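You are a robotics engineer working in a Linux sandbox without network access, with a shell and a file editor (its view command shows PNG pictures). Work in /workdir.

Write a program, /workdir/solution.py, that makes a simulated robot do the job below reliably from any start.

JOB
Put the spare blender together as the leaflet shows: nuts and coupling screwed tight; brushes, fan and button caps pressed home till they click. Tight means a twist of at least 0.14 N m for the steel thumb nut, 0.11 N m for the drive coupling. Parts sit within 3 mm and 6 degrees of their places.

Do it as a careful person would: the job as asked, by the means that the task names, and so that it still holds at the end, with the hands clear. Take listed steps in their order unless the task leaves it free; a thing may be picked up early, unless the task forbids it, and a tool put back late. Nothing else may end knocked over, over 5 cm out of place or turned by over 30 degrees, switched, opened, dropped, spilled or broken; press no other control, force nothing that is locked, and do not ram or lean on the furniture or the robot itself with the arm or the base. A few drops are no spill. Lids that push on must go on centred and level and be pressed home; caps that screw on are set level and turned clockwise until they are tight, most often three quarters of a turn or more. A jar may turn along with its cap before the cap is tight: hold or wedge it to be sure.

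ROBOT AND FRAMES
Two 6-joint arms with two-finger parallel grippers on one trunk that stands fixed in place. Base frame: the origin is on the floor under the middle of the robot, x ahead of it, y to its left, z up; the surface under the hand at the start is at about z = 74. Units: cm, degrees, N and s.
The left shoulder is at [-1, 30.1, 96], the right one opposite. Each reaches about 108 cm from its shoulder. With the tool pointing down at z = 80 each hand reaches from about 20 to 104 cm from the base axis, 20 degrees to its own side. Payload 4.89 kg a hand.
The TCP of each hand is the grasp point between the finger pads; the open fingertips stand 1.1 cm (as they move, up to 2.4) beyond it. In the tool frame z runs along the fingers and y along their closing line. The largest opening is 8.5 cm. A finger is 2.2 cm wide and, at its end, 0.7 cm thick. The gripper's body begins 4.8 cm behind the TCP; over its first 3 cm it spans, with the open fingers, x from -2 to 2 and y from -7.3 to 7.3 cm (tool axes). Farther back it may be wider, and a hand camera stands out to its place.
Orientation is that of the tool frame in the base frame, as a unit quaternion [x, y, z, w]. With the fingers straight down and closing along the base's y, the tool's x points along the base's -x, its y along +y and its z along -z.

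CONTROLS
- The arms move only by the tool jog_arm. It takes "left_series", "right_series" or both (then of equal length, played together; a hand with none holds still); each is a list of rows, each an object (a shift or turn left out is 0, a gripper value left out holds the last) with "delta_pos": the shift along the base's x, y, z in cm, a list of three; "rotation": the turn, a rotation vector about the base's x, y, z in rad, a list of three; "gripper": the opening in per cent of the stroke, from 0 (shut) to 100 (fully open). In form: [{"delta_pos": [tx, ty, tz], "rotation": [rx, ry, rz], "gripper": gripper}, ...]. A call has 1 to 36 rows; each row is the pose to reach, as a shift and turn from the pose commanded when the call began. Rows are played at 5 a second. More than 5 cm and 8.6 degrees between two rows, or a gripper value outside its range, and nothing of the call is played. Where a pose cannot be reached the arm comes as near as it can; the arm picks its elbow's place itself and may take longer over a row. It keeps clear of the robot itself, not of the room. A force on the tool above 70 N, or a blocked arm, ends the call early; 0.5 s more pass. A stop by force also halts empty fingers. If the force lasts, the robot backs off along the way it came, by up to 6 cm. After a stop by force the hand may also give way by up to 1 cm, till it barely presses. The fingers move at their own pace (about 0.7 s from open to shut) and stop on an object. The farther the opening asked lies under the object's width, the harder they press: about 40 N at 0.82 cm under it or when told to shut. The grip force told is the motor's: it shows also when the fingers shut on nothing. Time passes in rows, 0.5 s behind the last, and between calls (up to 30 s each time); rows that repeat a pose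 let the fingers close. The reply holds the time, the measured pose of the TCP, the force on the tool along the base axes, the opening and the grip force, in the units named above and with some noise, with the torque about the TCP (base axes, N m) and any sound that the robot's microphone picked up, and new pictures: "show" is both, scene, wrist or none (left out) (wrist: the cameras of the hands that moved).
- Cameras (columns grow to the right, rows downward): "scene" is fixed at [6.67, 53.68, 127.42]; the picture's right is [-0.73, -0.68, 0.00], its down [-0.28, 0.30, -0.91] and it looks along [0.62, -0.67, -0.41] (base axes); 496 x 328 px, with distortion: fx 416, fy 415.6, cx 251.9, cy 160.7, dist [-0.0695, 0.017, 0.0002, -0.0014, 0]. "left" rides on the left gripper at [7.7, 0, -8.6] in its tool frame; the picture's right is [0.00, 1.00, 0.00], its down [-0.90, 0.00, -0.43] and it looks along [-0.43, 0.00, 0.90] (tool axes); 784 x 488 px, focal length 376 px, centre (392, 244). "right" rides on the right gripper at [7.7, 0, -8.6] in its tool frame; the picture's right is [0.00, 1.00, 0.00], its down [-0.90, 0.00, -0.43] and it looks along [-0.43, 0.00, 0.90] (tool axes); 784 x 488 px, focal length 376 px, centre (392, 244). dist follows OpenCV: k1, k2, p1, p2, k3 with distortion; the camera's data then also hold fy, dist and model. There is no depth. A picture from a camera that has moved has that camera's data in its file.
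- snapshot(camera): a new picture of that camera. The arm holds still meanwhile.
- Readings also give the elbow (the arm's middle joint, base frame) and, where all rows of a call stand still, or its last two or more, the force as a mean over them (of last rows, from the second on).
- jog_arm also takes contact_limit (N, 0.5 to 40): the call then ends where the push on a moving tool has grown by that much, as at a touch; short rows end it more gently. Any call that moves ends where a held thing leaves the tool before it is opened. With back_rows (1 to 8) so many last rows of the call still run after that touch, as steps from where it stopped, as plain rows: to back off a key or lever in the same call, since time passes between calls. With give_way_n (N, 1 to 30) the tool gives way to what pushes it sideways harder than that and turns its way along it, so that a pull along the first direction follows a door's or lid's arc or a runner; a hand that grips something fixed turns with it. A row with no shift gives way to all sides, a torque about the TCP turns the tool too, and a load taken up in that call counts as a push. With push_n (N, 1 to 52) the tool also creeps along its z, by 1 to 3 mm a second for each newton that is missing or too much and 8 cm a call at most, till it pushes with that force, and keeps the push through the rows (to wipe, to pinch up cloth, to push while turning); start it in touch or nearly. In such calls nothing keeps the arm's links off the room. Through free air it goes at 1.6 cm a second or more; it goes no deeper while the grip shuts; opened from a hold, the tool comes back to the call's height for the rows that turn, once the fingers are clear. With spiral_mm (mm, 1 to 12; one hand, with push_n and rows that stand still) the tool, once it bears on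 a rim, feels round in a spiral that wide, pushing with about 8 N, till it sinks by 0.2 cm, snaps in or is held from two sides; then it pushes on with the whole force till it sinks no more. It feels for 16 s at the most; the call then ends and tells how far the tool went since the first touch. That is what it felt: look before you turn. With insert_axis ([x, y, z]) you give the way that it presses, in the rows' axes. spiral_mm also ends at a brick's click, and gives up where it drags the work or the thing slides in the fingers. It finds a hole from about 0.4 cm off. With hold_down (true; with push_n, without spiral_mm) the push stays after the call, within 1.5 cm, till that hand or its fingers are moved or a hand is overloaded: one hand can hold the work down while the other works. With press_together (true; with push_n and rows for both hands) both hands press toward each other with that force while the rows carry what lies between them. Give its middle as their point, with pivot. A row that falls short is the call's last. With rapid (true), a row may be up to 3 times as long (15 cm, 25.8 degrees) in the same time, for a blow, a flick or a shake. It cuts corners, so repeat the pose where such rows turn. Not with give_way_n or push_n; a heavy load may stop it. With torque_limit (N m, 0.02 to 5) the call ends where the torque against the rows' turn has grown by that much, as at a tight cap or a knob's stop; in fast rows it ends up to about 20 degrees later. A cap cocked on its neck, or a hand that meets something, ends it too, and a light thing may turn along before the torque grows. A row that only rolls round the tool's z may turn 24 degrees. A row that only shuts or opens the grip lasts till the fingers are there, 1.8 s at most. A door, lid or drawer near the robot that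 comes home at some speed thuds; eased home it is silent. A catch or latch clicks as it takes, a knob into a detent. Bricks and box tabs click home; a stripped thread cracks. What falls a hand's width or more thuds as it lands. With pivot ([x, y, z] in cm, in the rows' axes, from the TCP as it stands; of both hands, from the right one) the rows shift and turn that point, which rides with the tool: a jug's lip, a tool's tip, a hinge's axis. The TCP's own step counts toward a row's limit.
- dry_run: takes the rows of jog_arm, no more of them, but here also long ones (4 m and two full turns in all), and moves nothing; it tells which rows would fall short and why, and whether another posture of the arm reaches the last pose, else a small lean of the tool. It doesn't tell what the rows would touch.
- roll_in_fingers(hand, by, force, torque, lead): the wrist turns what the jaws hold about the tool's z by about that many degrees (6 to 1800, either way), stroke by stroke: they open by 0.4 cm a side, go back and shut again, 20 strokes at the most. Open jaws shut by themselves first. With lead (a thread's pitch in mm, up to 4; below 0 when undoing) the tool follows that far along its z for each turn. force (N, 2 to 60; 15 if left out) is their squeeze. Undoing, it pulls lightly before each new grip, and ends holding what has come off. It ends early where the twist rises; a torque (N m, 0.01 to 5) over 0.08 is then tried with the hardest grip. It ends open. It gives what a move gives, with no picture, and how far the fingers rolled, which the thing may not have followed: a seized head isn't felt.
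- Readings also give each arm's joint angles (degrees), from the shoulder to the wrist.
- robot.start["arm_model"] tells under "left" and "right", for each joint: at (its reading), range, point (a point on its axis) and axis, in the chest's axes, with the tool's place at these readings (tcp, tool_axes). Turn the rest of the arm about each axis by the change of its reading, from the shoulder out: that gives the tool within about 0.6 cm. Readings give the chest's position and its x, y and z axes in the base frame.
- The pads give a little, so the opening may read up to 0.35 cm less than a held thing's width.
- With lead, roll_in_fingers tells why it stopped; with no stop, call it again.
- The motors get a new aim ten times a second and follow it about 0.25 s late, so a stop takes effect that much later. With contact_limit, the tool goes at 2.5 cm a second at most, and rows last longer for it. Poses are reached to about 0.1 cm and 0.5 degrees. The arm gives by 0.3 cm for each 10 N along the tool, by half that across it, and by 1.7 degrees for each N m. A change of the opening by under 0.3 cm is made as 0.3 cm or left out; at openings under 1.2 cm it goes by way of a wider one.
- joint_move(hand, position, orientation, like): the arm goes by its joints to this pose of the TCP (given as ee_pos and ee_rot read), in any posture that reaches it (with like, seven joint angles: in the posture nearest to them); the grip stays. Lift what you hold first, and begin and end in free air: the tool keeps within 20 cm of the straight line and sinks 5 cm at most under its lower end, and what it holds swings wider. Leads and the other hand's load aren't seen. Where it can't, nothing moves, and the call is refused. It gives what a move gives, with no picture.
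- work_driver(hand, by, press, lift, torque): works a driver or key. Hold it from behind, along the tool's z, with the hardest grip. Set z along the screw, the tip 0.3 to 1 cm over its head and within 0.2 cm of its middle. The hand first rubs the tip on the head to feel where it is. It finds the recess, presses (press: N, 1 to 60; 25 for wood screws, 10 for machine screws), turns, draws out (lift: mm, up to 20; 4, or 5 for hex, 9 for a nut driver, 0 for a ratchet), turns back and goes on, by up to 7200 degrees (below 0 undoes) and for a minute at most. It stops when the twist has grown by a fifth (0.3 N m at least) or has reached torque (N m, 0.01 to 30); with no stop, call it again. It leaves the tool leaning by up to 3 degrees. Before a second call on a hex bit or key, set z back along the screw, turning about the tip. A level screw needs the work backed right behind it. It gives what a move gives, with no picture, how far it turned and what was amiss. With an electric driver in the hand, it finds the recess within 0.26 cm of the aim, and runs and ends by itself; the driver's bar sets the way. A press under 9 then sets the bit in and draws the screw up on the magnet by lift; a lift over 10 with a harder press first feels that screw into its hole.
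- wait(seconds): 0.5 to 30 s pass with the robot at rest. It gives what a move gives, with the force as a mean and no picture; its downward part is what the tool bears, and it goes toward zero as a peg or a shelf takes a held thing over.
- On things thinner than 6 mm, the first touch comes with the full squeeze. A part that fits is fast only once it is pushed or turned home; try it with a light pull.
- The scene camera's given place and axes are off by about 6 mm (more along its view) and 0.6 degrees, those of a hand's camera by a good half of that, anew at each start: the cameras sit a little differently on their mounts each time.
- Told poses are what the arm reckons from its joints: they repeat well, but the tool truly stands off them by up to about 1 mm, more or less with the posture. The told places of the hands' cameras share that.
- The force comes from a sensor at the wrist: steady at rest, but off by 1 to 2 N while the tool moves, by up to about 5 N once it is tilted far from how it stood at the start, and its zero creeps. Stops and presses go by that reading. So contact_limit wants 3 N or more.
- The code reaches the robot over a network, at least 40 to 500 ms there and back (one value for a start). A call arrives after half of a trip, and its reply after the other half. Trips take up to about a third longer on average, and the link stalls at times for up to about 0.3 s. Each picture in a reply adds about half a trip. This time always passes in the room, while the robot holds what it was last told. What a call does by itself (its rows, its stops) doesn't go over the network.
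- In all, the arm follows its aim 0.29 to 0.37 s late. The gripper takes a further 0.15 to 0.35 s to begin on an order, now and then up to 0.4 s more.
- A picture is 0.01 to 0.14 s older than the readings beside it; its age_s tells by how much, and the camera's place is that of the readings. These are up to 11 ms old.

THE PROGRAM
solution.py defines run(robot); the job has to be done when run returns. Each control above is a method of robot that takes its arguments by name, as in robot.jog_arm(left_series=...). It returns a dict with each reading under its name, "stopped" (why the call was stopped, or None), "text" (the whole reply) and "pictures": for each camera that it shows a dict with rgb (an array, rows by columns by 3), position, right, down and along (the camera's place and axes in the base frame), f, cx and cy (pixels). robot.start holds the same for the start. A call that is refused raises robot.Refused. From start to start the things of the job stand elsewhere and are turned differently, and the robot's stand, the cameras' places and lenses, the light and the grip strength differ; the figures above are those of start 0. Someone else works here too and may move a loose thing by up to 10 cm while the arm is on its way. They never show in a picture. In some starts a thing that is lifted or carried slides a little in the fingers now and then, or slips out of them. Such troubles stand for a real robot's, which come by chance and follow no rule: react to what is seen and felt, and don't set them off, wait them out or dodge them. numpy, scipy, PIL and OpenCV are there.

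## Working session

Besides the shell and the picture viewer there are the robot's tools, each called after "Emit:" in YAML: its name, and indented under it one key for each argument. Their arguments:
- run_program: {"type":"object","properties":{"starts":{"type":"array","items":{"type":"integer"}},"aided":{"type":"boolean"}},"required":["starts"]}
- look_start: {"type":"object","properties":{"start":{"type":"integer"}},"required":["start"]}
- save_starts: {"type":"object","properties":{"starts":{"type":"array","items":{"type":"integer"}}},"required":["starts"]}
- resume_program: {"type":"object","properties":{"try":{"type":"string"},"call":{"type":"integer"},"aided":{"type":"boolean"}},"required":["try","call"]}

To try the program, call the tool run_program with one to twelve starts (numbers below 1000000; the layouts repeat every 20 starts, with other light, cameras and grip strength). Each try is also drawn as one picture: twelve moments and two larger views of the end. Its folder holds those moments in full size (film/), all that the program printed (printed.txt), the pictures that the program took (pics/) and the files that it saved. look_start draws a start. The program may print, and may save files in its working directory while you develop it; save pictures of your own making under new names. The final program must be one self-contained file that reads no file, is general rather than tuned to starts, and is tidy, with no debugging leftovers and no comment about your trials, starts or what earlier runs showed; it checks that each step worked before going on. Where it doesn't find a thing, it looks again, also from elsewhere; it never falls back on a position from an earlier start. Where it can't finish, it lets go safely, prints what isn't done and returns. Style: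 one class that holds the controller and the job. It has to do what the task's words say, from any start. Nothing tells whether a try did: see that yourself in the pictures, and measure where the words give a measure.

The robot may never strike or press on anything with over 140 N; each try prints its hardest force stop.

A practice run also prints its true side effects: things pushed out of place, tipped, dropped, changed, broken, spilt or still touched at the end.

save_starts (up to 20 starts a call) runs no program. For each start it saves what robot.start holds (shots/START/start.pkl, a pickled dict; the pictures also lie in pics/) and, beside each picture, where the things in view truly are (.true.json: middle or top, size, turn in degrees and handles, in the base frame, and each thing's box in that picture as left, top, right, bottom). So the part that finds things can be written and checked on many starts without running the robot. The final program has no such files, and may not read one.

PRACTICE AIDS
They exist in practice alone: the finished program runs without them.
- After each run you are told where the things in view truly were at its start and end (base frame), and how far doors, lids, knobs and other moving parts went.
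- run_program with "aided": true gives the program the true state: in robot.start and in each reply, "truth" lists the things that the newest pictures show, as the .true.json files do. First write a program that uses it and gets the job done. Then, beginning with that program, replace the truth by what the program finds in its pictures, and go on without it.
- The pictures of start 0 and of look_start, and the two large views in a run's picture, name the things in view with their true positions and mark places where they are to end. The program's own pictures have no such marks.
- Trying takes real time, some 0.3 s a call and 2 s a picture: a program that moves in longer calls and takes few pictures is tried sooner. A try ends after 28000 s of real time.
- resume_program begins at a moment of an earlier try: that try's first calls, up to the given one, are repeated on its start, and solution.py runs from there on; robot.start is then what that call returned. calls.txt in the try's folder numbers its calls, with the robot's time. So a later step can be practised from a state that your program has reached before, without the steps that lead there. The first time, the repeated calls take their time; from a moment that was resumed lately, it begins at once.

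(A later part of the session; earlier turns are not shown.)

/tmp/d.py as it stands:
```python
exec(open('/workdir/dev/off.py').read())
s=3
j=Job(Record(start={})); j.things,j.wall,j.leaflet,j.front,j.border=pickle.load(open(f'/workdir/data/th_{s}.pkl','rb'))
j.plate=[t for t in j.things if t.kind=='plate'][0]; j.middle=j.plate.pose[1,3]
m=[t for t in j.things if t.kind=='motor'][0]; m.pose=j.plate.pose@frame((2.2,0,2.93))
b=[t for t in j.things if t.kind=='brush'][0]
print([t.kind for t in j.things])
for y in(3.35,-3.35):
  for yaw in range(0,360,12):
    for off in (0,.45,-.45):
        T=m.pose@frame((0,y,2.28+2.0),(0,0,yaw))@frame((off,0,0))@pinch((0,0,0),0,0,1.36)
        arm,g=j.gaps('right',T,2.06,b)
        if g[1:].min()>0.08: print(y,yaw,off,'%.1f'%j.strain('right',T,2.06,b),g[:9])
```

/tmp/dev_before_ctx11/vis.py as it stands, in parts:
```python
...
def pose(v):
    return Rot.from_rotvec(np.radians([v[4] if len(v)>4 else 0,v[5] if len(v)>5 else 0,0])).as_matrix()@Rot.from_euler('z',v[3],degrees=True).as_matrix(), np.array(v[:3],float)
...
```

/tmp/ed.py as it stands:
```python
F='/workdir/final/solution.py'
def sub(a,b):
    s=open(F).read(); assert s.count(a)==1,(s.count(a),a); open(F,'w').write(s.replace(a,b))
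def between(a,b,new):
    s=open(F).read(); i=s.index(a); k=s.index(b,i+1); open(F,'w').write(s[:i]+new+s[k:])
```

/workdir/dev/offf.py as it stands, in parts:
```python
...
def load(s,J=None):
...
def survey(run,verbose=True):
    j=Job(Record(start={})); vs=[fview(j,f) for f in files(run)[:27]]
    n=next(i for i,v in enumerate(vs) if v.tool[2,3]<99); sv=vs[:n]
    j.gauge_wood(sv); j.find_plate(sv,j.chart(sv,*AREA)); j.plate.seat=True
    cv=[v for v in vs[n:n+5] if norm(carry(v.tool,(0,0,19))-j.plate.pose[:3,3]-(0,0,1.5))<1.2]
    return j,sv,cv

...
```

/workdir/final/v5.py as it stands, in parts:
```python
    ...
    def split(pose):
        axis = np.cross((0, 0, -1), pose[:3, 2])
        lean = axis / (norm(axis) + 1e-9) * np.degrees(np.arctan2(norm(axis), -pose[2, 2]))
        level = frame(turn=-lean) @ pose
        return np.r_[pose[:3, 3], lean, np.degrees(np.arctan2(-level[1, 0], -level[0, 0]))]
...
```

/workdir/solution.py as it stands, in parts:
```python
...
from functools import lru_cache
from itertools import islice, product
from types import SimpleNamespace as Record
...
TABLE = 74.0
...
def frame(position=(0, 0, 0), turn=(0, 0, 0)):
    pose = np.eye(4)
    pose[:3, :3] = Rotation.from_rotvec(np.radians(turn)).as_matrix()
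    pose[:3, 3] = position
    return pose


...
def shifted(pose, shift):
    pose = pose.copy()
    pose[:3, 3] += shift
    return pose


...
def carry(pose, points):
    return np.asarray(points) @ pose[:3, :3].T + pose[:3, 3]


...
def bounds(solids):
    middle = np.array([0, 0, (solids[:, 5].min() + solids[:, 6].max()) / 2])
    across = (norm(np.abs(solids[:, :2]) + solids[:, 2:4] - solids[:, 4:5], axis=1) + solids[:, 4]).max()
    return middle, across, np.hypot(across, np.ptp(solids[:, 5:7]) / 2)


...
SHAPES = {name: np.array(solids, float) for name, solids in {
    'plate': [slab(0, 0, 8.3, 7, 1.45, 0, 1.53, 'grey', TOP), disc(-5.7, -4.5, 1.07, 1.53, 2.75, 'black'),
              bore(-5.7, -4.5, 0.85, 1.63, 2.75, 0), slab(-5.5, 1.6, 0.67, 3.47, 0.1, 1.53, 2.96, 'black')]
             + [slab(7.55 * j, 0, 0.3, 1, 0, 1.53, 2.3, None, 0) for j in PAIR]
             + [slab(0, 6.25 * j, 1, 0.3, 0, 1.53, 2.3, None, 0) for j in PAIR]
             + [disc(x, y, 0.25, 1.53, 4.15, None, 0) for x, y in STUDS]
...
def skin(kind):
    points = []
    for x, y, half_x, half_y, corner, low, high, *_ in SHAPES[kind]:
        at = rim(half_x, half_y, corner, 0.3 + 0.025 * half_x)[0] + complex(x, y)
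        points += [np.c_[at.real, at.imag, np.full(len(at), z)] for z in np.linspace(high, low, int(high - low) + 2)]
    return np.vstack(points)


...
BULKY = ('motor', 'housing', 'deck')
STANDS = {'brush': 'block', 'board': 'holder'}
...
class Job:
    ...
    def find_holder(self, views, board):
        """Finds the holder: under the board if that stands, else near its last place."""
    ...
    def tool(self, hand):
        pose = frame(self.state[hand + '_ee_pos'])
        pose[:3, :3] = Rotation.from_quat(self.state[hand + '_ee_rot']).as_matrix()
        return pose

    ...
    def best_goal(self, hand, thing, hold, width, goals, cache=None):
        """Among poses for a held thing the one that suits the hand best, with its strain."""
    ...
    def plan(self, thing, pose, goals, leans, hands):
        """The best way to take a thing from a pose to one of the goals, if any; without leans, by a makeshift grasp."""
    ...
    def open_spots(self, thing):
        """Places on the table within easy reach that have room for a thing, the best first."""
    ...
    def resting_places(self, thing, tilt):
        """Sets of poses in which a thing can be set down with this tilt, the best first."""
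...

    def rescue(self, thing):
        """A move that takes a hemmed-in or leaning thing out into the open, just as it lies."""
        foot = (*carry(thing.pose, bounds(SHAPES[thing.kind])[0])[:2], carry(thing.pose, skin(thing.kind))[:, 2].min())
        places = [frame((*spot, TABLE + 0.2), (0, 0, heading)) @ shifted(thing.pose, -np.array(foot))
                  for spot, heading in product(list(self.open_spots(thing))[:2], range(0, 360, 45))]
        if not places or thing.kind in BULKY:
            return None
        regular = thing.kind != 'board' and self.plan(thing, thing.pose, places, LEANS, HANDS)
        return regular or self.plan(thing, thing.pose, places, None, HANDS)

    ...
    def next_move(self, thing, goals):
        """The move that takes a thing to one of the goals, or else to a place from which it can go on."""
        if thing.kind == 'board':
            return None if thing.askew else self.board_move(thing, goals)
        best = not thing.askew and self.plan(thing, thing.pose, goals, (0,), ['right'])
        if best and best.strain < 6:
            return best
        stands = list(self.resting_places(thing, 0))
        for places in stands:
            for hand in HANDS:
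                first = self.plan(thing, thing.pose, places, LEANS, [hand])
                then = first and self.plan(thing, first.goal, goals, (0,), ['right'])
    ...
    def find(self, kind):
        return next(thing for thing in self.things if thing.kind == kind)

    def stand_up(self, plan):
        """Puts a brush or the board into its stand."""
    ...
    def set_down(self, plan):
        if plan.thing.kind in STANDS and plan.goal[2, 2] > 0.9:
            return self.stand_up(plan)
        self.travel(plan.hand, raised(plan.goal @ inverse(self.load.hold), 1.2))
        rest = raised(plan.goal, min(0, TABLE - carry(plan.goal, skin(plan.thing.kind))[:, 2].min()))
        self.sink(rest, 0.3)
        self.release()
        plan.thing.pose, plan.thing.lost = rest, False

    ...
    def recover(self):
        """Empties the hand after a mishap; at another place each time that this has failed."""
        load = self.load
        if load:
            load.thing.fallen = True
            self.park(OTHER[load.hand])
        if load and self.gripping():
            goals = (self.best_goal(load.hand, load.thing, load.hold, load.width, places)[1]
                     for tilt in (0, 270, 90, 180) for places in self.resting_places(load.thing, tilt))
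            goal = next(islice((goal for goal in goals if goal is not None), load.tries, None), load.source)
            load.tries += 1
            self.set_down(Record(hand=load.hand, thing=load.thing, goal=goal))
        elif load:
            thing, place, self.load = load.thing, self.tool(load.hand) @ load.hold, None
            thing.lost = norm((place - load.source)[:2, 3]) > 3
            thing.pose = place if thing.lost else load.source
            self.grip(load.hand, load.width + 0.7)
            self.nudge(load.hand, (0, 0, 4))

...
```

```bash
cd /workdir && sed -n 896,1056p final/solution.py; cat /tmp/b1.py; cat dev/st.sh
```

```text
    # ---- moving ----

    def call(self, name, **arguments):
        try:
            reply = getattr(self.robot, name)(**arguments)
        except self.robot.Refused as refusal:
            raise RuntimeError(f'a move was refused: {refusal}')
        self.state.update(reply)
        heard = ' '.join(line for line in reply['text'].splitlines() if line.startswith('heard'))
        self.clicked |= 'snap' in heard or 'click' in heard
        return reply

    def tool(self, hand):
        pose = frame(self.state[hand + '_ee_pos'])
        pose[:3, :3] = Rotation.from_quat(self.state[hand + '_ee_rot']).as_matrix()
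        return pose

    def width(self, hand):
        return self.state[hand + '_width']

    def load_of(self, hand):
        return self.load if self.load and self.load.hand == hand else None

    def look(self, hand):
        picture = self.call('snapshot', camera=hand)['pictures'][hand]
        view = self.view_of(picture, hand, self.tool(hand), self.width(hand))
        if self.load_of(hand):
            view.held = [(SHAPES[self.load.thing.kind], self.tool(hand) @ self.load.hold)]
        return view

    def jog(self, hand, shifts, turns=None, opening=None, **options):
        rows = [{'delta_pos': [float(value) for value in shift]} for shift in shifts]
        for row, turn in zip(rows, turns or ()):
            row['rotation'] = np.radians(turn).tolist()
        if opening is not None:
            rows[0]['gripper'] = float(np.clip(opening / 0.085, 0, 100))
        return self.call('jog_arm', **{hand + '_series': rows}, **options)

    def follow(self, hand, path, opening=None, **options):
        for first in range(0, len(path), 36):
            start, poses = self.tool(hand), path[first:first + 36]
            reply = self.jog(hand, [pose[:3, 3] - start[:3, 3] for pose in poses],
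                             [turn_of(pose[:3, :3] @ start[:3, :3].T) for pose in poses], opening, **options)
            if reply['stopped']:
                raise RuntimeError(f'the {hand} hand was stopped on its way')
        if norm(self.tool(hand)[:3, 3] - path[-1][:3, 3]) > 1:
            raise RuntimeError(f'the {hand} hand fell short')

    def glide(self, hand, goal, opening=None, step=4.0, **options):
        self.follow(hand, route(hand, self.tool(hand), goal, step) + [goal], opening, **options)

    def nudge(self, hand, shift, step=1.0, **options):
        """A straight move from the commanded pose; tells why it was stopped, if it was."""
        count = int(np.clip(np.ceil(norm(shift) / step), 1, 36))
        return self.jog(hand, np.outer(np.arange(1, count + 1) / count, shift), **options)['stopped']

    def settle(self, hand, goal):
        for gain in (0.7, 0.5, 0.5, 0.5, 0.5, 0.5):
            tool = self.tool(hand)
            shift, turn = goal[:3, 3] - tool[:3, 3], turn_of(goal[:3, :3] @ tool[:3, :3].T)
            if norm(shift[:2]) < 0.035 and abs(shift[2]) < 0.07 and norm(turn) < 0.4:
                break
            self.jog(hand, [gain * shift] * 2, [gain * turn] * 2)

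    def grip(self, hand, opening):
        self.jog(hand, np.zeros((3, 3)), opening=opening)

    def elbow_room(self, hand, tool):
        """The room between the arm and the other, parked one; none where the pose is out of reach."""
        arm = posture(hand, tool)
        if not arm:
            return 0.0
        mine, other = hull(arm, tool)[:, None], self.parked[OTHER[hand]]
        return (norm(mine[..., :3] - other[:, :3], axis=2) - mine[..., 3] - other[:, 3]).min() - 6

    def gaps(self, hand, tool, width, skip=None, load=None):
        """The arm's posture and its room: to the wall or the parked arm, to the leaflet, then to the table and all else.

        The hand may stray a little over the border to the next workplace, but not among the things there."""
        arm = posture(hand, tool)
        if not arm:
            return None, np.zeros(4)
        solids = hand_solids(width)
        outer = carry(tool, corners(solids).reshape(-1, 3))
        if load:
            outer = np.vstack([outer, carry(tool @ load.hold, skin(load.thing.kind))])
        x, y, z, radius = np.vstack([np.c_[outer, np.zeros(len(outer))], arm.balls + (0, 0, 0, 1)]).T
        beside = np.abs(y - self.middle) - 22
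        over, among = ((np.maximum(self.border + out - y, z - TABLE - up) - radius).min() for out, up in ((1, 8), (3.5, 9)))
        gaps = [min((y - radius - self.wall).min(), self.elbow_room(hand, tool)),
                (np.max([0.88 * (self.leaflet - x) + 0.47 * (z - TABLE), beside, z - TABLE - 27], axis=0) - radius).min(),
                (z - radius).min() - TABLE, min(max(over, 0.3), among)]
        for thing in self.things:
            if thing is skip or thing.lost or norm(thing.pose[:2, 3] - tool[:2, 3]) > 36:
                continue
            points = carry(thing.pose, skin(thing.kind))
            local = carry(inverse(tool), points)
            near = (np.abs(local - (2.2, 0, -8)) < (10, 10, 13)).all(1)
            gaps.append(distance(solids, local[near]).min(initial=9))
            if tool[2, 2] > -0.97:
                gaps.append((norm(points[::3, None] - arm.balls[:, :3], axis=2) - arm.balls[:, 3]).min() - 1)
            if load:
                local, shape = carry(inverse(load.hold), local), SHAPES[load.thing.kind]
                middle, _, size = bounds(shape)
                near = norm(local - middle, axis=1) < size + 2
                gaps.append(distance(shape[shape[:, 8] == 0], local[near]).min(initial=9))
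        return arm, np.array(gaps)

    def strain(self, hand, tool, width, skip=None):
        """How awkward a pose of the hand is; infinite where it is out of reach or touches anything."""
        if tool[2, 2] > -0.45 or self.elbow_room(hand, raised(tool, 9)) < 0.5:
            return np.inf
        arm, gaps = self.gaps(hand, tool, width, skip)
        reached = arm and 14 < arm.bend < 150 and abs(arm.skew) <= 60 and abs(arm.roll) <= 168
        if not reached or gaps[0] < 0.5 or gaps.min() < 0.08:
            return np.inf
        return (10 * np.exp(-np.r_[gaps[1], gaps[3:]] / 0.4).sum() + 3 * np.exp(-gaps[0] / 3) + 2 * np.exp(-arm.bend / 25)
                + 0.4 * (arm.roll / 180) ** 4 + 4 * (1 + tool[2, 2]) + 3 * (hand == 'left'))

    def overpass(self, hand, stops, width):
        """A way over the stops that clears all below, with a load kept low; and how many of its poses can't be taken."""
        load = self.load_of(hand)

        def room(pose):
            return self.gaps(hand, pose, width, load and load.thing, load)

        path, heights = stops[:1] + [pose for pair in zip(stops, stops[1:]) for pose in route(hand, *pair, 3.2)], []
        beside = min(1.3, *(room(pose)[1][1] - 0.1 for pose in (path[0], path[-1])))
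        for pose in path:
            high = not load and posture(hand, raised(pose, TABLE + 17 - pose[2, 3]))
            least = max(0, TABLE + 14 - pose[2, 3]) if high else 0
            for lift in np.arange(least, least + 25):
                gaps = room(raised(pose, lift))[1]
                if gaps[1] >= beside and gaps[2:].min() >= 1.3:
                    break
            heights.append(pose[2, 3] + lift)
        apart = np.abs(np.subtract.outer(np.arange(len(path)), np.arange(len(path))))
        heights = (np.array(heights) - 2.5 * (apart - 1).clip(0)).max(1)
        over = [raised(pose, height - pose[2, 3]) for pose, height in zip(path, heights)]
        return over, sum(not arm or arm.bend < 5 or gaps[0] < 0.3 for arm, gaps in map(room, over))

    def travel(self, hand, goal, opening=None):
        """Takes the hand to the goal; nearer to the robot and farther from the wall where the straight way won't do."""
        start, width = self.tool(hand), max(self.width(hand), opening or 0)
        way, faults = self.overpass(hand, [start, goal], width)
        for limit in (80, 72, 64, 56):
            if faults:
                stops = [shifted(pose, (min(0, limit - pose[0, 3]), max(0, self.wall + 22 - pose[1, 3]), 0))
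                         for pose in (start, goal)]
                detour = self.overpass(hand, [start, *stops, goal], width)
                way, faults = min((way, faults), detour, key=lambda pair: pair[1])
        self.follow(hand, between(start, way[0], 3.0) + way + between(way[-1], goal, 2.5) + [goal], opening)

    def berth(self, hand):
        return pointing((42, 45 if hand == 'left' else self.wall + 25, 108))

    def park(self, hand):
        if norm(self.tool(hand)[:3, 3] - self.berth(hand)[:3, 3]) > 2:
            self.travel(hand, self.berth(hand))

    # ---- planning ----
exec(open('/workdir/dev/offf.py').read())
run=sys.argv[1]
j,sv,cv=survey(run); it=iter(cv); j.glide=lambda *a: None; j.look=lambda h: next(it); j.scan_table=lambda: sv
j.search=lambda t: None
j.survey()
pickle.dump({k:v for k,v in j.__dict__.items() if k not in('robot','state','glide','look','scan_table','search')},open(f'/tmp/j{run[-2:]}.pkl','wb'))
print(run,'ok')
#!/bin/bash
# st.sh RUN STEP : short log of one step
awk -v k=$2 '/^#### step/{on=($3==k)} on' runs/$1/log.txt | grep -v "checkpoint\|^   #\|^!!!!\|   grip\|^hold.*True" | sed 's/  */ /g; s/\[ /[/g; s/ \]/]/g' | cut -c1-${3:-150}
```

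```bash
cd /workdir && python3 - <<'E'
exec(open('/tmp/ed.py').read())
between('''    def rescue(self, thing):''','''        if not places or thing.kind in BULKY:''','''    def open_places(self, thing, pose):
        """Poses in the open in which a thing is tilted just as in this one."""
        foot = (*carry(pose, bounds(SHAPES[thing.kind])[0])[:2], carry(pose, skin(thing.kind))[:, 2].min())
        return [frame((*spot, TABLE + 0.2), (0, 0, heading)) @ shifted(pose, -np.array(foot))
                for spot, heading in product(list(self.open_spots(thing))[:2], range(0, 360, 45))]

    def rescue(self, thing):
        """A move that takes a hemmed-in or leaning thing out into the open, just as it lies."""
        places = self.open_places(thing, thing.pose)
''')
sub('''                if thing.kind == 'board':
                    self.find_holder(views, thing)''','''                if thing.kind == 'board' and not thing.askew:
                    self.find_holder(views, thing)''')
sub('''        if plan.thing.kind in STANDS and plan.goal[2, 2] > 0.9:
            return self.stand_up(plan)''','''        stand = plan.thing.kind in STANDS and self.find(STANDS[plan.thing.kind])
        if stand and plan.goal[2, 2] > 0.9 and norm((plan.goal - stand.pose)[:2, 3]) < 3:
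            return self.stand_up(plan)''')
sub('''            goals = (self.best_goal(load.hand, load.thing, load.hold, load.width, places)[1]
                     for tilt in (0, 270, 90, 180) for places in self.resting_places(load.thing, tilt))
''','''            choices = chain(*(self.resting_places(load.thing, tilt) for tilt in (0, 270, 90, 180)),
                            [self.open_places(load.thing, self.tool(load.hand) @ load.hold)])
            goals = (self.best_goal(load.hand, load.thing, load.hold, load.width, places)[1] for places in choices)
''')
sub('from itertools import islice, product','from itertools import chain, islice, product')
E
awk 'length>124{print FILENAME": "FNR": "length}' final/solution.py; python3 -m pyflakes final/solution.py 2>&1 | head; cat dev/offf.py | head -60; ls runs | tail -30
```

```text
python3.13: No module named pyflakes
import pickle,sys,time,os
open('/tmp/all_%d.py'%os.getpid(),'w').write(open('/workdir/final/solution.py').read())
exec(compile(open('/tmp/all_%d.py'%os.getpid()).read(),'/tmp/all_%d.py'%os.getpid(),'exec'))
np.set_printoptions(precision=2, suppress=True, linewidth=200)
def load(s,J=None):
    j=(J or Job)(Record(start={})); vs=[]; truth={}
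    for d in pickle.load(open(f'/workdir/data/sv_{s}.pkl','rb')):
        p=dict(d['pic']); p['rgb']=cv2.imdecode(p['rgb'],1)
        vs.append(j.view_of(p,d['hand'],d['tool'],d['width']))
        for t in d['truth'] or []:
            truth[(t['name'],round(t['centre'][0]),round(t['centre'][1]))]=t
    for h in HANDS:
        sh=shade_of(np.vstack([v.mixed[::4,::4][v.clear[::4,::4]>0] for v in vs if v.hand==h]))
        j.wood[h]=np.median(sh[(sh[:,2]>0.2)&(sh[:,1]>0.08)],0)
    return j,vs,list(truth.values())
def save(name,rgb): cv2.imwrite('/workdir/view/'+name,np.ascontiguousarray(rgb[:,:,::-1].clip(0,255).astype('u1')))
NAMES={'rubber mount':'mount','blender motor':'motor','circuit board':'board','capacitor':'capacitor','blender housing':'housing','blender deck':'deck','shaft seal':'seal','carbon brush':'brush','cooling fan':'fan','steel thumb nut':'nut','drive coupling':'coupling',**{c+' button cap':c for c in BUTTONS}}
exec(open('/workdir/dev/pfit.py').read())
I4=np.eye(4)
def old(j,name):
    d=pickle.load(open(f'/workdir/runs/005_start2/{name}.pkl','rb')); p=d['pic']
    cam=frame(p['position']); cam[:3,:3]=np.c_[p['right'],p['down'],p['along']]
    m=frame((7.7,0,-8.6)); m[:3,:3]=np.c_[[0,1,0],[-.9,0,-.43],[-.43,0,.9]]
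    return j.view_of(p,'right',cam@inverse(m),8.5)
import json,glob
MOUNT=frame((7.7,0,-8.6)); MOUNT[:3,:3]=Rotation.from_matrix(np.c_[[0,1,0],[-.902,0,-.432],[-.432,0,.902]]).as_matrix()
def ck(path):
    j=Job(Record(start={})); j.__dict__.update(pickle.load(open(glob.glob('/workdir/runs/'+path)[0],'rb'))); return j
def pics(run): return sorted(glob.glob(f'/workdir/runs/{run}_*/pics/*_right.png'),key=lambda f:int(f.split('/')[-1].split('_')[0]))
def pic(j,f,width=3):
    p=json.load(open(f[:-3]+'json')); p['rgb']=cv2.imread(f)[:,:,::-1]
    cam=frame(p['position']); cam[:3,:3]=np.c_[p['right'],p['down'],p['along']]
    return j.view_of(p,'right',cam@inverse(MOUNT),width)
def ck(path):
    j=Job(Record(start={})); j.__dict__.update(pickle.load(open(glob.glob('/workdir/runs/'+path)[0],'rb'))); return j
def vw(j,run,n):
    """view taken by call n of a run folder"""
    d=glob.glob('/workdir/runs/'+run)[0]; ns=sorted(int(f.split('_')[-1][:-4]) for f in glob.glob(d+'/v_*.pkl'))
    fs=sorted([f for f in glob.glob(d+'/pics/*.png') if not f.split('/')[-1].startswith('000')],key=lambda f:int(f.split('/')[-1].split('_')[0]))
    f=fs[ns.index(n)-len(ns)]; i=pickle.load(open(d+'/v_%03d.pkl'%n,'rb'))
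    p=json.load(open(f[:-3]+'json')); p['rgb']=cv2.imread(f)[:,:,::-1]
    v=j.view_of(p,i['hand'],i['tool'],i['width']); assert norm(v.told-i['told'])<.05; v.held=i['held']; v.tool=i['tool']; v.truth=i['truth']; return v

_ck=ck
def ck(path):
    j=_ck(path)
    for t in j.things: t.barred=[b for b in getattr(t,'barred',[]) if b.shape==(4,4)]; t.fallen=getattr(t,'fallen',False)
    j.parked={hand: hull(posture(hand, j.berth(hand)), j.berth(hand)) for hand in HANDS}
    return j

def files(run): return sorted([f for f in glob.glob(f'/workdir/runs/{run}/pics/*.png') if not f.split('/')[-1].startswith('000')],key=lambda f:int(f.split('/')[-1].split('_')[0]))
def fview(j,f,width=8.5):
    p=json.load(open(f[:-3]+'json')); p['rgb']=cv2.imread(f)[:,:,::-1]
    cam=frame(p['position']); cam[:3,:3]=Rotation.from_matrix(np.c_[p['right'],p['down'],p['along']]).as_matrix()
    tool=cam@inverse(MOUNT); v=j.view_of(p,'left' if 'left' in f.split('/')[-1] else 'right',tool,width); v.tool=tool; v.name=f.split('/')[-1]; return v
def overlay(j,view,bodies,zoom=1):
    im=cv2.resize((view.mixed@UNMIX).clip(0,255).astype('u1'),None,fx=zoom,fy=zoom,interpolation=cv2.INTER_CUBIC)
    if bodies:
        p,w=j.contour(view,bodies)
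        for u in np.round((j.project(view,p)+.5)*zoom-.5).astype(int): cv2.circle(im,(int(u[0]),int(u[1])),max(zoom-1,0),(0,255,0),-1)
042_start93
042_start94
042_start95
042_start96
043_start100
043_start101
043_start102
043_start103
043_start104
043_start97
043_start98
043_start99
044_start10
044_start11
044_start14
044_start15
044_start5
044_start6
044_start7
044_start8
045_start11
046_start8
047_start15
048_start8
049_start8
050_start11
051_start10
052_start6
053_start8
054_start6
```

```bash
cd /workdir && python3 - <<'E'
import ast,builtins,re
s=open('final/solution.py').read(); t=ast.parse(s)
defs=[n.name for n in ast.walk(t) if isinstance(n,ast.FunctionDef)]
for d in defs:
    if len(re.findall(r'\b'+d+r'\b',s))<2: print('unused def',d)
attrs={n.attr for n in ast.walk(t) if isinstance(n,ast.Attribute) and isinstance(n.value,ast.Name) and n.value.id=='self' and isinstance(n.ctx,ast.Load)}
st={n.attr for n in ast.walk(t) if isinstance(n,ast.Attribute) and isinstance(n.value,ast.Name) and n.value.id=='self' and isinstance(n.ctx,ast.Store)}
print('undefined attrs',attrs-st-set(defs))
loads={n.id for n in ast.walk(t) if isinstance(n,ast.Name) and isinstance(n.ctx,ast.Load)}
stores={n.id for n in ast.walk(t) if isinstance(n,ast.Name) and isinstance(n.ctx,ast.Store)}|{a.arg for n in ast.walk(t) if isinstance(n,ast.arguments) for a in n.args+n.kwonlyargs+[x for x in (n.vararg,n.kwarg) if x]}|set(defs)|{(a.asname or a.name) for n in ast.walk(t) if isinstance(n,(ast.Import,ast.ImportFrom)) for a in n.names}|{n.name for n in ast.walk(t) if isinstance(n,(ast.ExceptHandler,ast.ClassDef)) and n.name}
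print('undefined names',loads-stores-set(dir(builtins)))
print('unused names',stores-loads-set(defs))
E
cat > /tmp/d1.py <<'E'
exec(open('/workdir/dev/offf.py').read())
run=sys.argv[1]
old=pickle.load(open(sys.argv[2],'rb')) if len(sys.argv)>2 else None
j,sv,cv=survey(run); it=iter(cv); j.glide=lambda *a: None; j.look=lambda h: next(it); j.scan_table=lambda: sv
j.search=lambda t: print('SEARCH',t.kind)
j.survey()
print(run,[(t.kind,np.round(t.pose[:2,3],1).tolist()) for t in j.things if t.kind in('plate','fan','deck','seal')],[t.kind for t in j.things if t.lost])
E
(python3 /tmp/d1.py 043_start97 & python3 /tmp/d1.py 043_start102; wait); grep -i -h "fan\|seal" runs/043_start97/*.txt | head -5; ls runs/043_start97
```

```text
unused def __init__
undefined attrs set()
undefined names set()
unused names {'_'}
043_start97 [('deck', [84.9, -46.7]), ('plate', [74.0, -17.0]), ('fan', [80.3, -32.7]), ('seal', [60.5, 19.2])] []
043_start102 [('deck', [73.3, -43.8]), ('plate', [59.0, -17.0]), ('fan', [75.9, -23.8]), ('seal', [41.7, -1.5])] []
calls.txt
film
film.png
pics
printed.txt
solution.py
```

```bash
cd /workdir && cp final/solution.py final/v6.py && cp final/solution.py solution.py && cmp solution.py final/v6.py
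```

```text
(no output)
```

Emit:
run_program:
  starts: [105,106,107,108,109,110,111,112]

```text
start 105: the program ran to its end; ended at 2187 s after 1002 calls; force stops 0; side effects: none; picture: runs/055_start105/film.png
truly, at the start (base frame, cm): rubber mount middle [44.3, 1.9, 74.7], turned 134.0 degrees; rubber mount middle [47.9, -11.8, 74.7], turned -134.0 degrees; rubber mount middle [44.2, -16.5, 74.7], turned 91.0 degrees; rubber mount middle [43.9, 9.8, 74.7], turned 38.0 degrees; blender motor middle [74.1, -37.0, 79.2], turned -48.0 degrees; circuit board middle [74.6, -22.6, 77.0], turned -117.0 degrees; capacitor middle [54.2, 12.6, 75.6], turned -25.0 degrees; blender housing middle [77.7, 8.9, 78.6], turned -105.0 degrees; blender deck middle [71.9, -52.1, 75.1], turned -92.0 degrees; shaft seal middle [51.6, -1.1, 74.4], turned -40.0 degrees; carbon brush middle [56.1, -34.9, 74.7], turned -86.0 degrees; carbon brush middle [57.0, 5.3, 74.7], turned -10.0 degrees; cooling fan middle [64.9, -8.8, 74.7], turned -88.0 degrees; steel thumb nut middle [53.8, -57.7, 75.0], turned 105.0 degrees; steel thumb nut middle [47.6, -34.7, 75.0], turned -80.0 degrees; drive coupling middle [63.6, -32.9, 75.0], turned -75.0 degrees
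truly, at the end (base frame, cm): blender housing middle [59.0, -22.0, 80.2], turned -90.0 degrees; blender deck middle [59.0, -22.1, 85.9], turned -90.0 degrees; shaft seal middle [61.2, -22.0, 85.8], turned 55.0 degrees; steel thumb nut middle [56.4, -16.5, 86.4], turned 50.0 degrees; steel thumb nut middle [56.4, -27.5, 86.4], turned -98.0 degrees; drive coupling middle [61.2, -22.0, 87.3], turned 140.0 degrees; green button cap middle [53.2, -17.3, 86.1], turned 68.0 degrees; blue button cap middle [53.2, -20.5, 86.1], turned 58.0 degrees; yellow button cap middle [53.2, -23.7, 86.1], turned -21.0 degrees; red button cap middle [53.2, -26.9, 86.1], turned 52.0 degrees; oak stave middle [52.1, 31.3, 78.2], turned -90.0 degrees; oak stave middle [56.9, 31.3, 78.2], turned -90.0 degrees; oak stave middle [52.1, 26.8, 78.2], turned -90.0 degrees; stave block middle [54.5, 33.5, 74.9], turned -90.0 degrees; oak stave middle [56.9, 26.8, 78.2], turned -90.0 degrees; blender chassis middle [59.0, -22.0, 80.5], turned -90.0 degrees
Mishap with the motor: the right hand was stopped on its way.
Mishap with the nut: the nut is not where it was.
Mishap with the nut: the nut is not in the fingers.
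Mishap with the nut: the nut is not where it was.
The blender is put together.

start 106: the program ran to its end; ended at 1986 s after 836 calls; force stops 0; side effects: none; picture: runs/055_start106/film.png
truly, at the start (base frame, cm): rubber mount middle [64.4, 4.9, 74.7], turned 100.0 degrees; rubber mount middle [37.0, 3.0, 74.7], turned 119.0 degrees; rubber mount middle [41.6, -18.9, 74.7], turned 73.0 degrees; rubber mount middle [65.1, 1.2, 74.7], turned 23.0 degrees; blender motor middle [69.9, -36.5, 79.2], turned -65.0 degrees; circuit board middle [74.7, -11.6, 77.0], turned -86.0 degrees; capacitor middle [56.0, 6.2, 75.6], turned -39.0 degrees; blender housing middle [81.6, 10.2, 78.6], turned 107.0 degrees; blender deck middle [71.6, -51.6, 75.1], turned -89.0 degrees; shaft seal middle [59.0, 13.5, 74.4], turned -73.0 degrees; carbon brush middle [52.0, -9.7, 74.7], turned 63.0 degrees; carbon brush middle [68.4, -8.9, 74.7], turned 114.0 degrees; cooling fan middle [76.5, -21.2, 74.7], turned -92.0 degrees; steel thumb nut middle [63.5, -5.9, 75.0], turned -18.0 degrees; steel thumb nut middle [73.2, -27.8, 75.0], turned -46.0 degrees; drive coupling middle [57.5, -53.3, 75.0], turned -140.0 degrees
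truly, at the end (base frame, cm): blender housing middle [59.0, -22.0, 80.2], turned 90.0 degrees; blender deck middle [58.9, -22.0, 85.9], turned -90.0 degrees; shaft seal middle [61.1, -22.0, 85.8], turned -157.0 degrees; steel thumb nut middle [56.3, -27.5, 86.4], turned -17.0 degrees; steel thumb nut middle [56.3, -16.5, 86.4], turned 164.0 degrees; drive coupling middle [61.1, -22.0, 87.3], turned -103.0 degrees; green button cap middle [53.1, -17.2, 86.1], turned 29.0 degrees; blue button cap middle [53.1, -20.4, 86.1], turned 50.0 degrees; yellow button cap middle [53.1, -23.6, 86.1], turned 25.0 degrees; red button cap middle [53.1, -26.8, 86.1], turned 156.0 degrees; oak stave middle [52.1, 40.3, 78.2], turned -90.0 degrees; oak stave middle [52.1, 35.8, 78.2], turned -90.0 degrees; oak stave middle [56.9, 40.3, 78.2], turned -90.0 degrees; oak stave middle [52.1, 31.3, 78.2], turned -90.0 degrees; oak stave middle [56.9, 35.8, 78.2], turned -90.0 degrees; oak stave middle [56.9, 31.3, 78.2], turned -90.0 degrees
The blender is put together.

start 107: the program ran to its end; ended at 2090 s after 882 calls; force stops 0; side effects: none; picture: runs/055_start107/film.png
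truly, at the start (base frame, cm): rubber mount middle [70.9, 5.1, 74.7], turned 152.0 degrees; rubber mount middle [58.7, 23.9, 74.7], turned -178.0 degrees; rubber mount middle [44.4, 7.4, 74.7], turned -26.0 degrees; rubber mount middle [69.9, -1.2, 74.7], turned 58.0 degrees; blender motor middle [79.5, -22.2, 79.1], turned -161.0 degrees; circuit board middle [80.3, -5.0, 77.0], turned -78.0 degrees; capacitor middle [62.9, 11.3, 75.6], turned 30.0 degrees; blender housing middle [76.1, 15.0, 78.6], turned -91.0 degrees; blender deck middle [76.9, -48.7, 75.1], turned -89.0 degrees; shaft seal middle [51.7, -6.8, 74.4], turned -152.0 degrees; carbon brush middle [58.4, 2.5, 74.7], turned 25.0 degrees; carbon brush middle [74.5, -6.6, 74.7], turned 52.0 degrees; cooling fan middle [47.9, -22.8, 74.7], turned 159.0 degrees; steel thumb nut middle [48.3, -32.7, 75.0], turned 60.0 degrees; steel thumb nut middle [59.0, -39.4, 75.0], turned 12.0 degrees; drive coupling middle [58.0, -53.3, 75.0], turned 49.0 degrees
truly, at the end (base frame, cm): blender motor middle [66.2, -17.0, 82.1], turned -90.0 degrees; circuit board middle [57.9, -15.4, 78.5], turned -90.0 degrees; blender housing middle [64.0, -16.9, 80.2], turned -89.0 degrees; blender deck middle [64.0, -17.0, 85.9], turned -90.0 degrees; shaft seal middle [66.2, -16.9, 85.8], turned -72.0 degrees; steel thumb nut middle [61.4, -22.5, 86.4], turned 90.0 degrees; steel thumb nut middle [61.4, -11.5, 86.4], turned -1.0 degrees; drive coupling middle [66.2, -17.0, 87.3], turned 134.0 degrees; green button cap middle [58.2, -12.2, 86.1], turned 132.0 degrees; blue button cap middle [58.2, -15.4, 86.1], turned 74.0 degrees; yellow button cap middle [58.2, -18.6, 86.1], turned -48.0 degrees; red button cap middle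 [58.2, -21.8, 86.1], turned -11.0 degrees; oak stave middle [57.1, 40.8, 78.2], turned -90.0 degrees; oak stave middle [57.1, 36.3, 78.2], turned -90.0 degrees; oak stave middle [57.1, 31.8, 78.2], turned -90.0 degrees; oak stave middle [61.9, 40.8, 78.2], turned -90.0 degrees
The blender is put together.

start 108: the program ran to its end; ended at 1872 s after 907 calls; force stops 0; side effects: none; picture: runs/055_start108/film.png
truly, at the start (base frame, cm): rubber mount middle [57.3, -13.1, 74.7], turned -143.0 degrees; rubber mount middle [82.4, -17.5, 74.7], turned 33.0 degrees; rubber mount middle [52.5, -6.7, 74.7], turned 133.0 degrees; rubber mount middle [80.3, -28.5, 74.7], turned 120.0 degrees; blender motor middle [66.6, -37.8, 79.1], turned -23.0 degrees; circuit board middle [84.2, -10.0, 77.0], turned -98.0 degrees; capacitor middle [78.1, -3.0, 75.6], turned -107.0 degrees; blender housing middle [84.8, 9.4, 78.6], turned 113.0 degrees; blender deck middle [82.5, -51.0, 75.1], turned -90.0 degrees; shaft seal middle [66.1, 13.4, 74.4], turned 70.0 degrees; carbon brush middle [57.3, -29.7, 74.7], turned 165.0 degrees; carbon brush middle [63.7, -11.8, 74.7], turned -122.0 degrees; cooling fan middle [86.7, -26.0, 74.7], turned -16.0 degrees; steel thumb nut middle [68.7, -56.2, 75.0], turned -6.0 degrees; steel thumb nut middle [58.7, -47.4, 75.0], turned -113.0 degrees; drive coupling middle [49.9, -21.4, 75.0], turned 72.0 degrees
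truly, at the end (base frame, cm): rubber mount middle [73.9, -24.7, 76.3], turned 49.0 degrees; circuit board middle [62.8, -20.4, 78.5], turned -90.0 degrees; capacitor middle [63.2, -26.5, 77.2], turned -155.0 degrees; blender housing middle [69.0, -22.0, 80.2], turned 90.0 degrees; blender deck middle [69.0, -22.1, 85.9], turned -90.0 degrees; cooling fan middle [71.1, -22.0, 83.3], turned 115.0 degrees; steel thumb nut middle [66.3, -16.5, 86.4], turned -33.0 degrees; steel thumb nut middle [66.3, -27.5, 86.4], turned -72.0 degrees; drive coupling middle [71.1, -22.0, 87.3], turned 43.0 degrees; green button cap middle [63.2, -17.3, 86.1], turned 7.0 degrees; blue button cap middle [63.2, -20.5, 86.1], turned -39.0 degrees; yellow button cap middle [63.2, -23.7, 86.1], turned 138.0 degrees; red button cap middle [63.2, -26.9, 86.1], turned 78.0 degrees; oak stave middle [62.1, 40.3, 78.2], turned -90.0 degrees; oak stave middle [62.1, 35.8, 78.2], turned -90.0 degrees; oak stave middle [62.1, 31.3, 78.2], turned -90.0 degrees
Mishap with the mount: the mount is not in the fingers.
Mishap with the mount: the mount is not where it was.
Mishap with the mount: the right hand was stopped on its way.
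The blender is put together.

start 109: the program ran to its end; ended at 2079 s after 906 calls; force stops 0; side effects: none; picture: runs/055_start109/film.png
truly, at the start (base frame, cm): rubber mount middle [58.2, -25.3, 74.7], turned 138.0 degrees; rubber mount middle [78.2, -15.0, 74.7], turned 4.0 degrees; rubber mount middle [52.7, 0.7, 74.7], turned 60.0 degrees; rubber mount middle [59.1, 2.5, 74.7], turned -126.0 degrees; blender motor middle [89.1, -41.6, 79.1], turned -86.0 degrees; circuit board middle [90.8, -11.5, 77.0], turned -95.0 degrees; capacitor middle [57.3, -29.5, 75.6], turned 169.0 degrees; blender housing middle [81.6, 4.7, 78.6], turned -108.0 degrees; blender deck middle [88.4, -57.7, 75.1], turned -90.0 degrees; shaft seal middle [86.0, -22.6, 74.4], turned 100.0 degrees; carbon brush middle [85.5, -15.5, 74.7], turned 151.0 degrees; carbon brush middle [82.8, -9.9, 74.7], turned 26.0 degrees; cooling fan middle [53.6, -18.9, 74.7], turned -73.0 degrees; steel thumb nut middle [81.5, -40.6, 75.0], turned -57.0 degrees; steel thumb nut middle [63.8, -38.4, 75.0], turned -174.0 degrees; drive coupling middle [68.7, -38.4, 75.0], turned 64.0 degrees
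truly, at the end (base frame, cm): rubber mount middle [78.9, -24.3, 76.3], turned 22.0 degrees; blender motor middle [76.2, -27.1, 82.1], turned 91.0 degrees; blender housing middle [74.0, -27.1, 80.2], turned -90.0 degrees; blender deck middle [74.0, -27.0, 85.9], turned -90.0 degrees; shaft seal middle [76.2, -27.1, 85.8], turned 103.0 degrees; carbon brush middle [76.1, -23.7, 80.7], turned 99.0 degrees; steel thumb nut middle [71.4, -32.5, 86.4], turned 154.0 degrees; steel thumb nut middle [71.4, -21.5, 86.4], turned 58.0 degrees; drive coupling middle [76.2, -27.1, 87.3], turned -43.0 degrees; green button cap middle [68.2, -22.3, 86.1], turned -179.0 degrees; blue button cap middle [68.2, -25.5, 86.1], turned -62.0 degrees; yellow button cap middle [68.3, -28.7, 86.1], turned -2.0 degrees; red button cap middle [68.3, -31.9, 86.1], turned -17.0 degrees; oak stave middle [67.1, 35.2, 78.2], turned -90.0 degrees; oak stave middle [67.1, 30.7, 78.2], turned -90.0 degrees; oak stave middle [67.1, 26.2, 78.2], turned -90.0 degrees
Mishap with the brush: the brush is not in the fingers.
Mishap with the housing: the housing is not in the fingers.
Mishap with the housing: the housing is not where it was.
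The blender is put together.

start 110: the program ran to its end; ended at 2097 s after 912 calls; force stops 0; side effects: none; picture: runs/055_start110/film.png
truly, at the start (base frame, cm): rubber mount middle [53.5, -5.1, 74.7], turned 26.0 degrees; rubber mount middle [70.9, 0.0, 74.7], turned 125.0 degrees; rubber mount middle [53.2, 16.9, 74.7], turned -155.0 degrees; rubber mount middle [51.1, 10.4, 74.7], turned -179.0 degrees; blender motor middle [78.8, -32.1, 79.1], turned 145.0 degrees; circuit board middle [78.5, -16.7, 77.0], turned -83.0 degrees; capacitor middle [42.6, 0.2, 75.6], turned 91.0 degrees; blender housing middle [72.3, 16.2, 78.6], turned -91.0 degrees; blender deck middle [83.3, -47.8, 75.1], turned -94.0 degrees; shaft seal middle [60.1, 9.8, 74.4], turned 149.0 degrees; carbon brush middle [80.5, -7.4, 74.7], turned -141.0 degrees; carbon brush middle [51.1, -16.6, 74.7], turned -71.0 degrees; cooling fan middle [68.1, -32.6, 74.7], turned -159.0 degrees; steel thumb nut middle [41.0, -44.2, 75.0], turned -84.0 degrees; steel thumb nut middle [66.2, -42.3, 75.0], turned 83.0 degrees; drive coupling middle [54.7, -35.2, 75.0], turned 176.0 degrees
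truly, at the end (base frame, cm): circuit board middle [57.9, -15.4, 78.5], turned -90.0 degrees; blender housing middle [64.0, -17.0, 80.2], turned -90.0 degrees; blender deck middle [64.0, -17.0, 85.9], turned -90.0 degrees; shaft seal middle [66.3, -17.0, 85.8], turned 77.0 degrees; carbon brush middle [66.3, -20.3, 80.7], turned -147.0 degrees; steel thumb nut middle [61.4, -22.5, 86.4], turned -45.0 degrees; steel thumb nut middle [61.4, -11.5, 86.4], turned 97.0 degrees; drive coupling middle [66.2, -17.0, 87.3], turned 142.0 degrees; green button cap middle [58.2, -12.2, 86.1], turned -169.0 degrees; blue button cap middle [58.2, -15.4, 86.1], turned 83.0 degrees; yellow button cap middle [58.2, -18.6, 86.1], turned -168.0 degrees; red button cap middle [58.2, -21.8, 86.1], turned -18.0 degrees; oak stave middle [57.1, 45.3, 78.2], turned -90.0 degrees; oak stave middle [57.1, 40.8, 78.2], turned -90.0 degrees; oak stave middle [57.1, 36.3, 78.2], turned -90.0 degrees; oak stave middle [61.9, 45.3, 78.2], turned -90.0 degrees
Mishap with the mount: the mount is not in the fingers.
Mishap with the mount: the mount is not where it was.
Mishap with the capacitor: the capacitor is not in the fingers.
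Mishap with the blue: the right hand was stopped on its way.
The blender is put together.

start 111: the program ran to its end; ended at 1900 s after 829 calls; force stops 0; side effects: none; picture: runs/055_start111/film.png
truly, at the start (base frame, cm): rubber mount middle [41.9, -1.5, 74.7], turned 113.0 degrees; rubber mount middle [68.6, -0.9, 74.7], turned 92.0 degrees; rubber mount middle [43.7, 6.1, 74.7], turned -1.0 degrees; rubber mount middle [52.4, 18.1, 74.7], turned 149.0 degrees; blender motor middle [70.1, -36.8, 79.1], turned -100.0 degrees; circuit board middle [73.9, -14.4, 77.0], turned -83.0 degrees; capacitor middle [67.5, -6.2, 75.6], turned -73.0 degrees; blender housing middle [78.2, 10.8, 78.6], turned -2.0 degrees; blender deck middle [72.5, -51.0, 75.1], turned -90.0 degrees; shaft seal middle [57.9, 7.6, 74.4], turned -126.0 degrees; carbon brush middle [37.1, -7.9, 74.7], turned -51.0 degrees; carbon brush middle [53.0, -11.0, 74.7], turned -117.0 degrees; cooling fan middle [72.5, -27.3, 74.7], turned -78.0 degrees; steel thumb nut middle [47.0, -10.6, 75.0], turned 35.0 degrees; steel thumb nut middle [44.7, -17.7, 75.0], turned -152.0 degrees; drive coupling middle [46.4, -28.2, 75.0], turned -27.0 degrees
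truly, at the end (base frame, cm): blender housing middle [59.0, -21.9, 80.2], turned -89.0 degrees; blender deck middle [59.0, -22.0, 85.9], turned -89.0 degrees; shaft seal middle [61.2, -21.9, 85.8], turned -112.0 degrees; steel thumb nut middle [56.4, -27.5, 86.4], turned 31.0 degrees; steel thumb nut middle [56.3, -16.5, 86.4], turned -174.0 degrees; drive coupling middle [61.1, -21.9, 87.3], turned 84.0 degrees; green button cap middle [53.2, -17.3, 86.1], turned -110.0 degrees; blue button cap middle [53.2, -20.5, 86.1], turned 67.0 degrees; yellow button cap middle [53.2, -23.7, 86.2], turned 112.0 degrees; red button cap middle [53.3, -26.9, 86.1], turned -177.0 degrees; oak stave middle [52.1, 35.7, 78.2], turned -90.0 degrees; oak stave middle [52.1, 31.2, 78.2], turned -90.0 degrees; oak stave middle [56.9, 35.7, 78.2], turned -90.0 degrees; oak stave middle [56.9, 31.2, 78.2], turned -90.0 degrees; oak stave middle [52.1, 26.7, 78.2], turned -90.0 degrees; stave block middle [54.5, 33.5, 74.9], turned -90.0 degrees
The blender is put together.

start 112: the program ran to its end; ended at 2022 s after 811 calls; force stops 0; side effects: none; picture: runs/055_start112/film.png
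truly, at the start (base frame, cm): rubber mount middle [55.9, 20.2, 74.7], turned 73.0 degrees; rubber mount middle [48.1, -15.0, 74.7], turned 38.0 degrees; rubber mount middle [74.9, -7.7, 74.7], turned 105.0 degrees; rubber mount middle [76.6, -2.3, 74.7], turned -155.0 degrees; blender motor middle [78.3, -31.2, 79.2], turned 118.0 degrees; circuit board middle [79.0, -9.4, 77.0], turned -88.0 degrees; capacitor middle [53.5, -2.7, 75.6], turned 131.0 degrees; blender housing middle [76.4, 10.0, 78.6], turned -102.0 degrees; blender deck middle [77.5, -46.0, 75.1], turned -90.0 degrees; shaft seal middle [50.0, 21.8, 74.4], turned 138.0 degrees; carbon brush middle [58.0, 12.5, 74.7], turned -16.0 degrees; carbon brush middle [63.1, 16.1, 74.7], turned -7.0 degrees; cooling fan middle [80.0, -18.8, 74.7], turned -88.0 degrees; steel thumb nut middle [40.3, -31.1, 75.0], turned 102.0 degrees; steel thumb nut middle [62.6, -51.6, 75.0], turned -27.0 degrees; drive coupling middle [56.5, -29.3, 75.0], turned -25.0 degrees
truly, at the end (base frame, cm): rubber mount middle [68.9, -19.7, 76.3], turned 112.0 degrees; circuit board middle [57.8, -15.4, 78.5], turned -90.0 degrees; blender housing middle [64.0, -17.0, 80.2], turned -90.0 degrees; blender deck middle [64.0, -17.0, 85.9], turned -90.0 degrees; shaft seal middle [66.2, -17.0, 85.8], turned 148.0 degrees; cooling fan middle [66.2, -17.0, 83.3], turned 56.0 degrees; steel thumb nut middle [61.4, -22.5, 86.4], turned 131.0 degrees; steel thumb nut middle [61.4, -11.5, 86.4], turned -35.0 degrees; drive coupling middle [66.2, -17.0, 87.3], turned -26.0 degrees; green button cap middle [58.2, -12.2, 86.1], turned 54.0 degrees; blue button cap middle [58.2, -15.4, 86.1], turned 64.0 degrees; yellow button cap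 middle [58.2, -18.6, 86.1], turned -156.0 degrees; red button cap middle [58.1, -21.8, 86.1], turned -146.0 degrees; oak stave middle [57.1, 45.3, 78.2], turned -90.0 degrees; oak stave middle [57.1, 40.8, 78.2], turned -90.0 degrees; oak stave middle [57.1, 36.3, 78.2], turned -90.0 degrees
The blender is put together.
```

```bash
cd /workdir && cmp solution.py final/v6.py && ls runs/055_start105 runs/055_start105/film && python3 -c "
import cv2
print(cv2.imread('runs/055_start105/film.png').shape)"; ls runs/055_start105/pics | tail -5
```

```text
runs/055_start105:
calls.txt
film
film.png
pics
printed.txt
solution.py

runs/055_start105/film:
00_0s.png
01_54s.png
02_120s.png
03_171s.png
04_266s.png
05_463s.png
06_715s.png
07_936s.png
08_1185s.png
09_1391s.png
10_1815s.png
11_2187s.png
(1000, 1280, 3)
968_right.png
978_right.json
978_right.png
981_right.json
981_right.png
```

View /workdir/runs/055_start105/film.png

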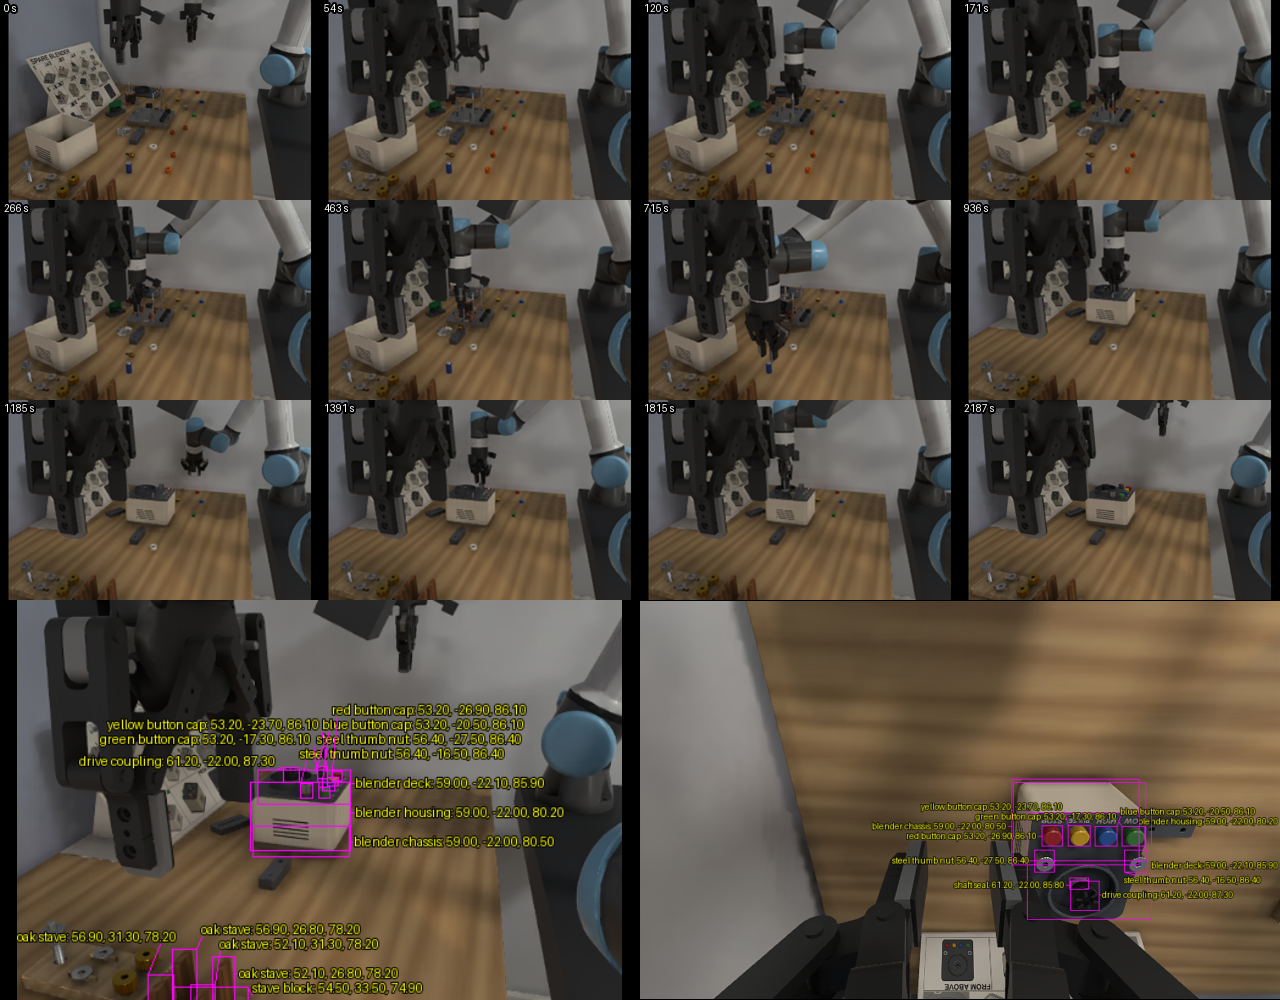

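```bash
cd /workdir && grep -n "roll_in" runs/055_start105/calls.txt | cut -c1-220 | head -20; python3 - <<'E'
import glob,cv2,numpy as np
tiles=[]
for s in range(105,113):
    fs=sorted(glob.glob(f'runs/055_start{s}/pics/*_right.png'),key=lambda f:int(f.split('/')[-1].split('_')[0]))
    im=cv2.imread(fs[-1]); im=cv2.resize(im[0:400,112:672],(480,343),interpolation=cv2.INTER_AREA)
    cv2.putText(im,str(s),(5,25),0,0.8,(0,255,0),2); tiles.append(im)
tiles.append(np.zeros_like(tiles[0]))
cv2.imwrite('view/end055.png',np.vstack([np.hstack(tiles[i:i+3]) for i in (0,3,6)]))
E
```

```text
583:583 1060.9 s roll_in_fingers
584:584 1122.4 s roll_in_fingers
585:585 1156.0 s roll_in_fingers
586:586 1168.1 s roll_in_fingers
723:723 1499.4 s roll_in_fingers
724:724 1561.5 s roll_in_fingers
725:725 1597.0 s roll_in_fingers
726:726 1609.2 s roll_in_fingers
805:805 1814.6 s roll_in_fingers
806:806 1863.8 s roll_in_fingers
807:807 1876.4 s roll_in_fingers
```

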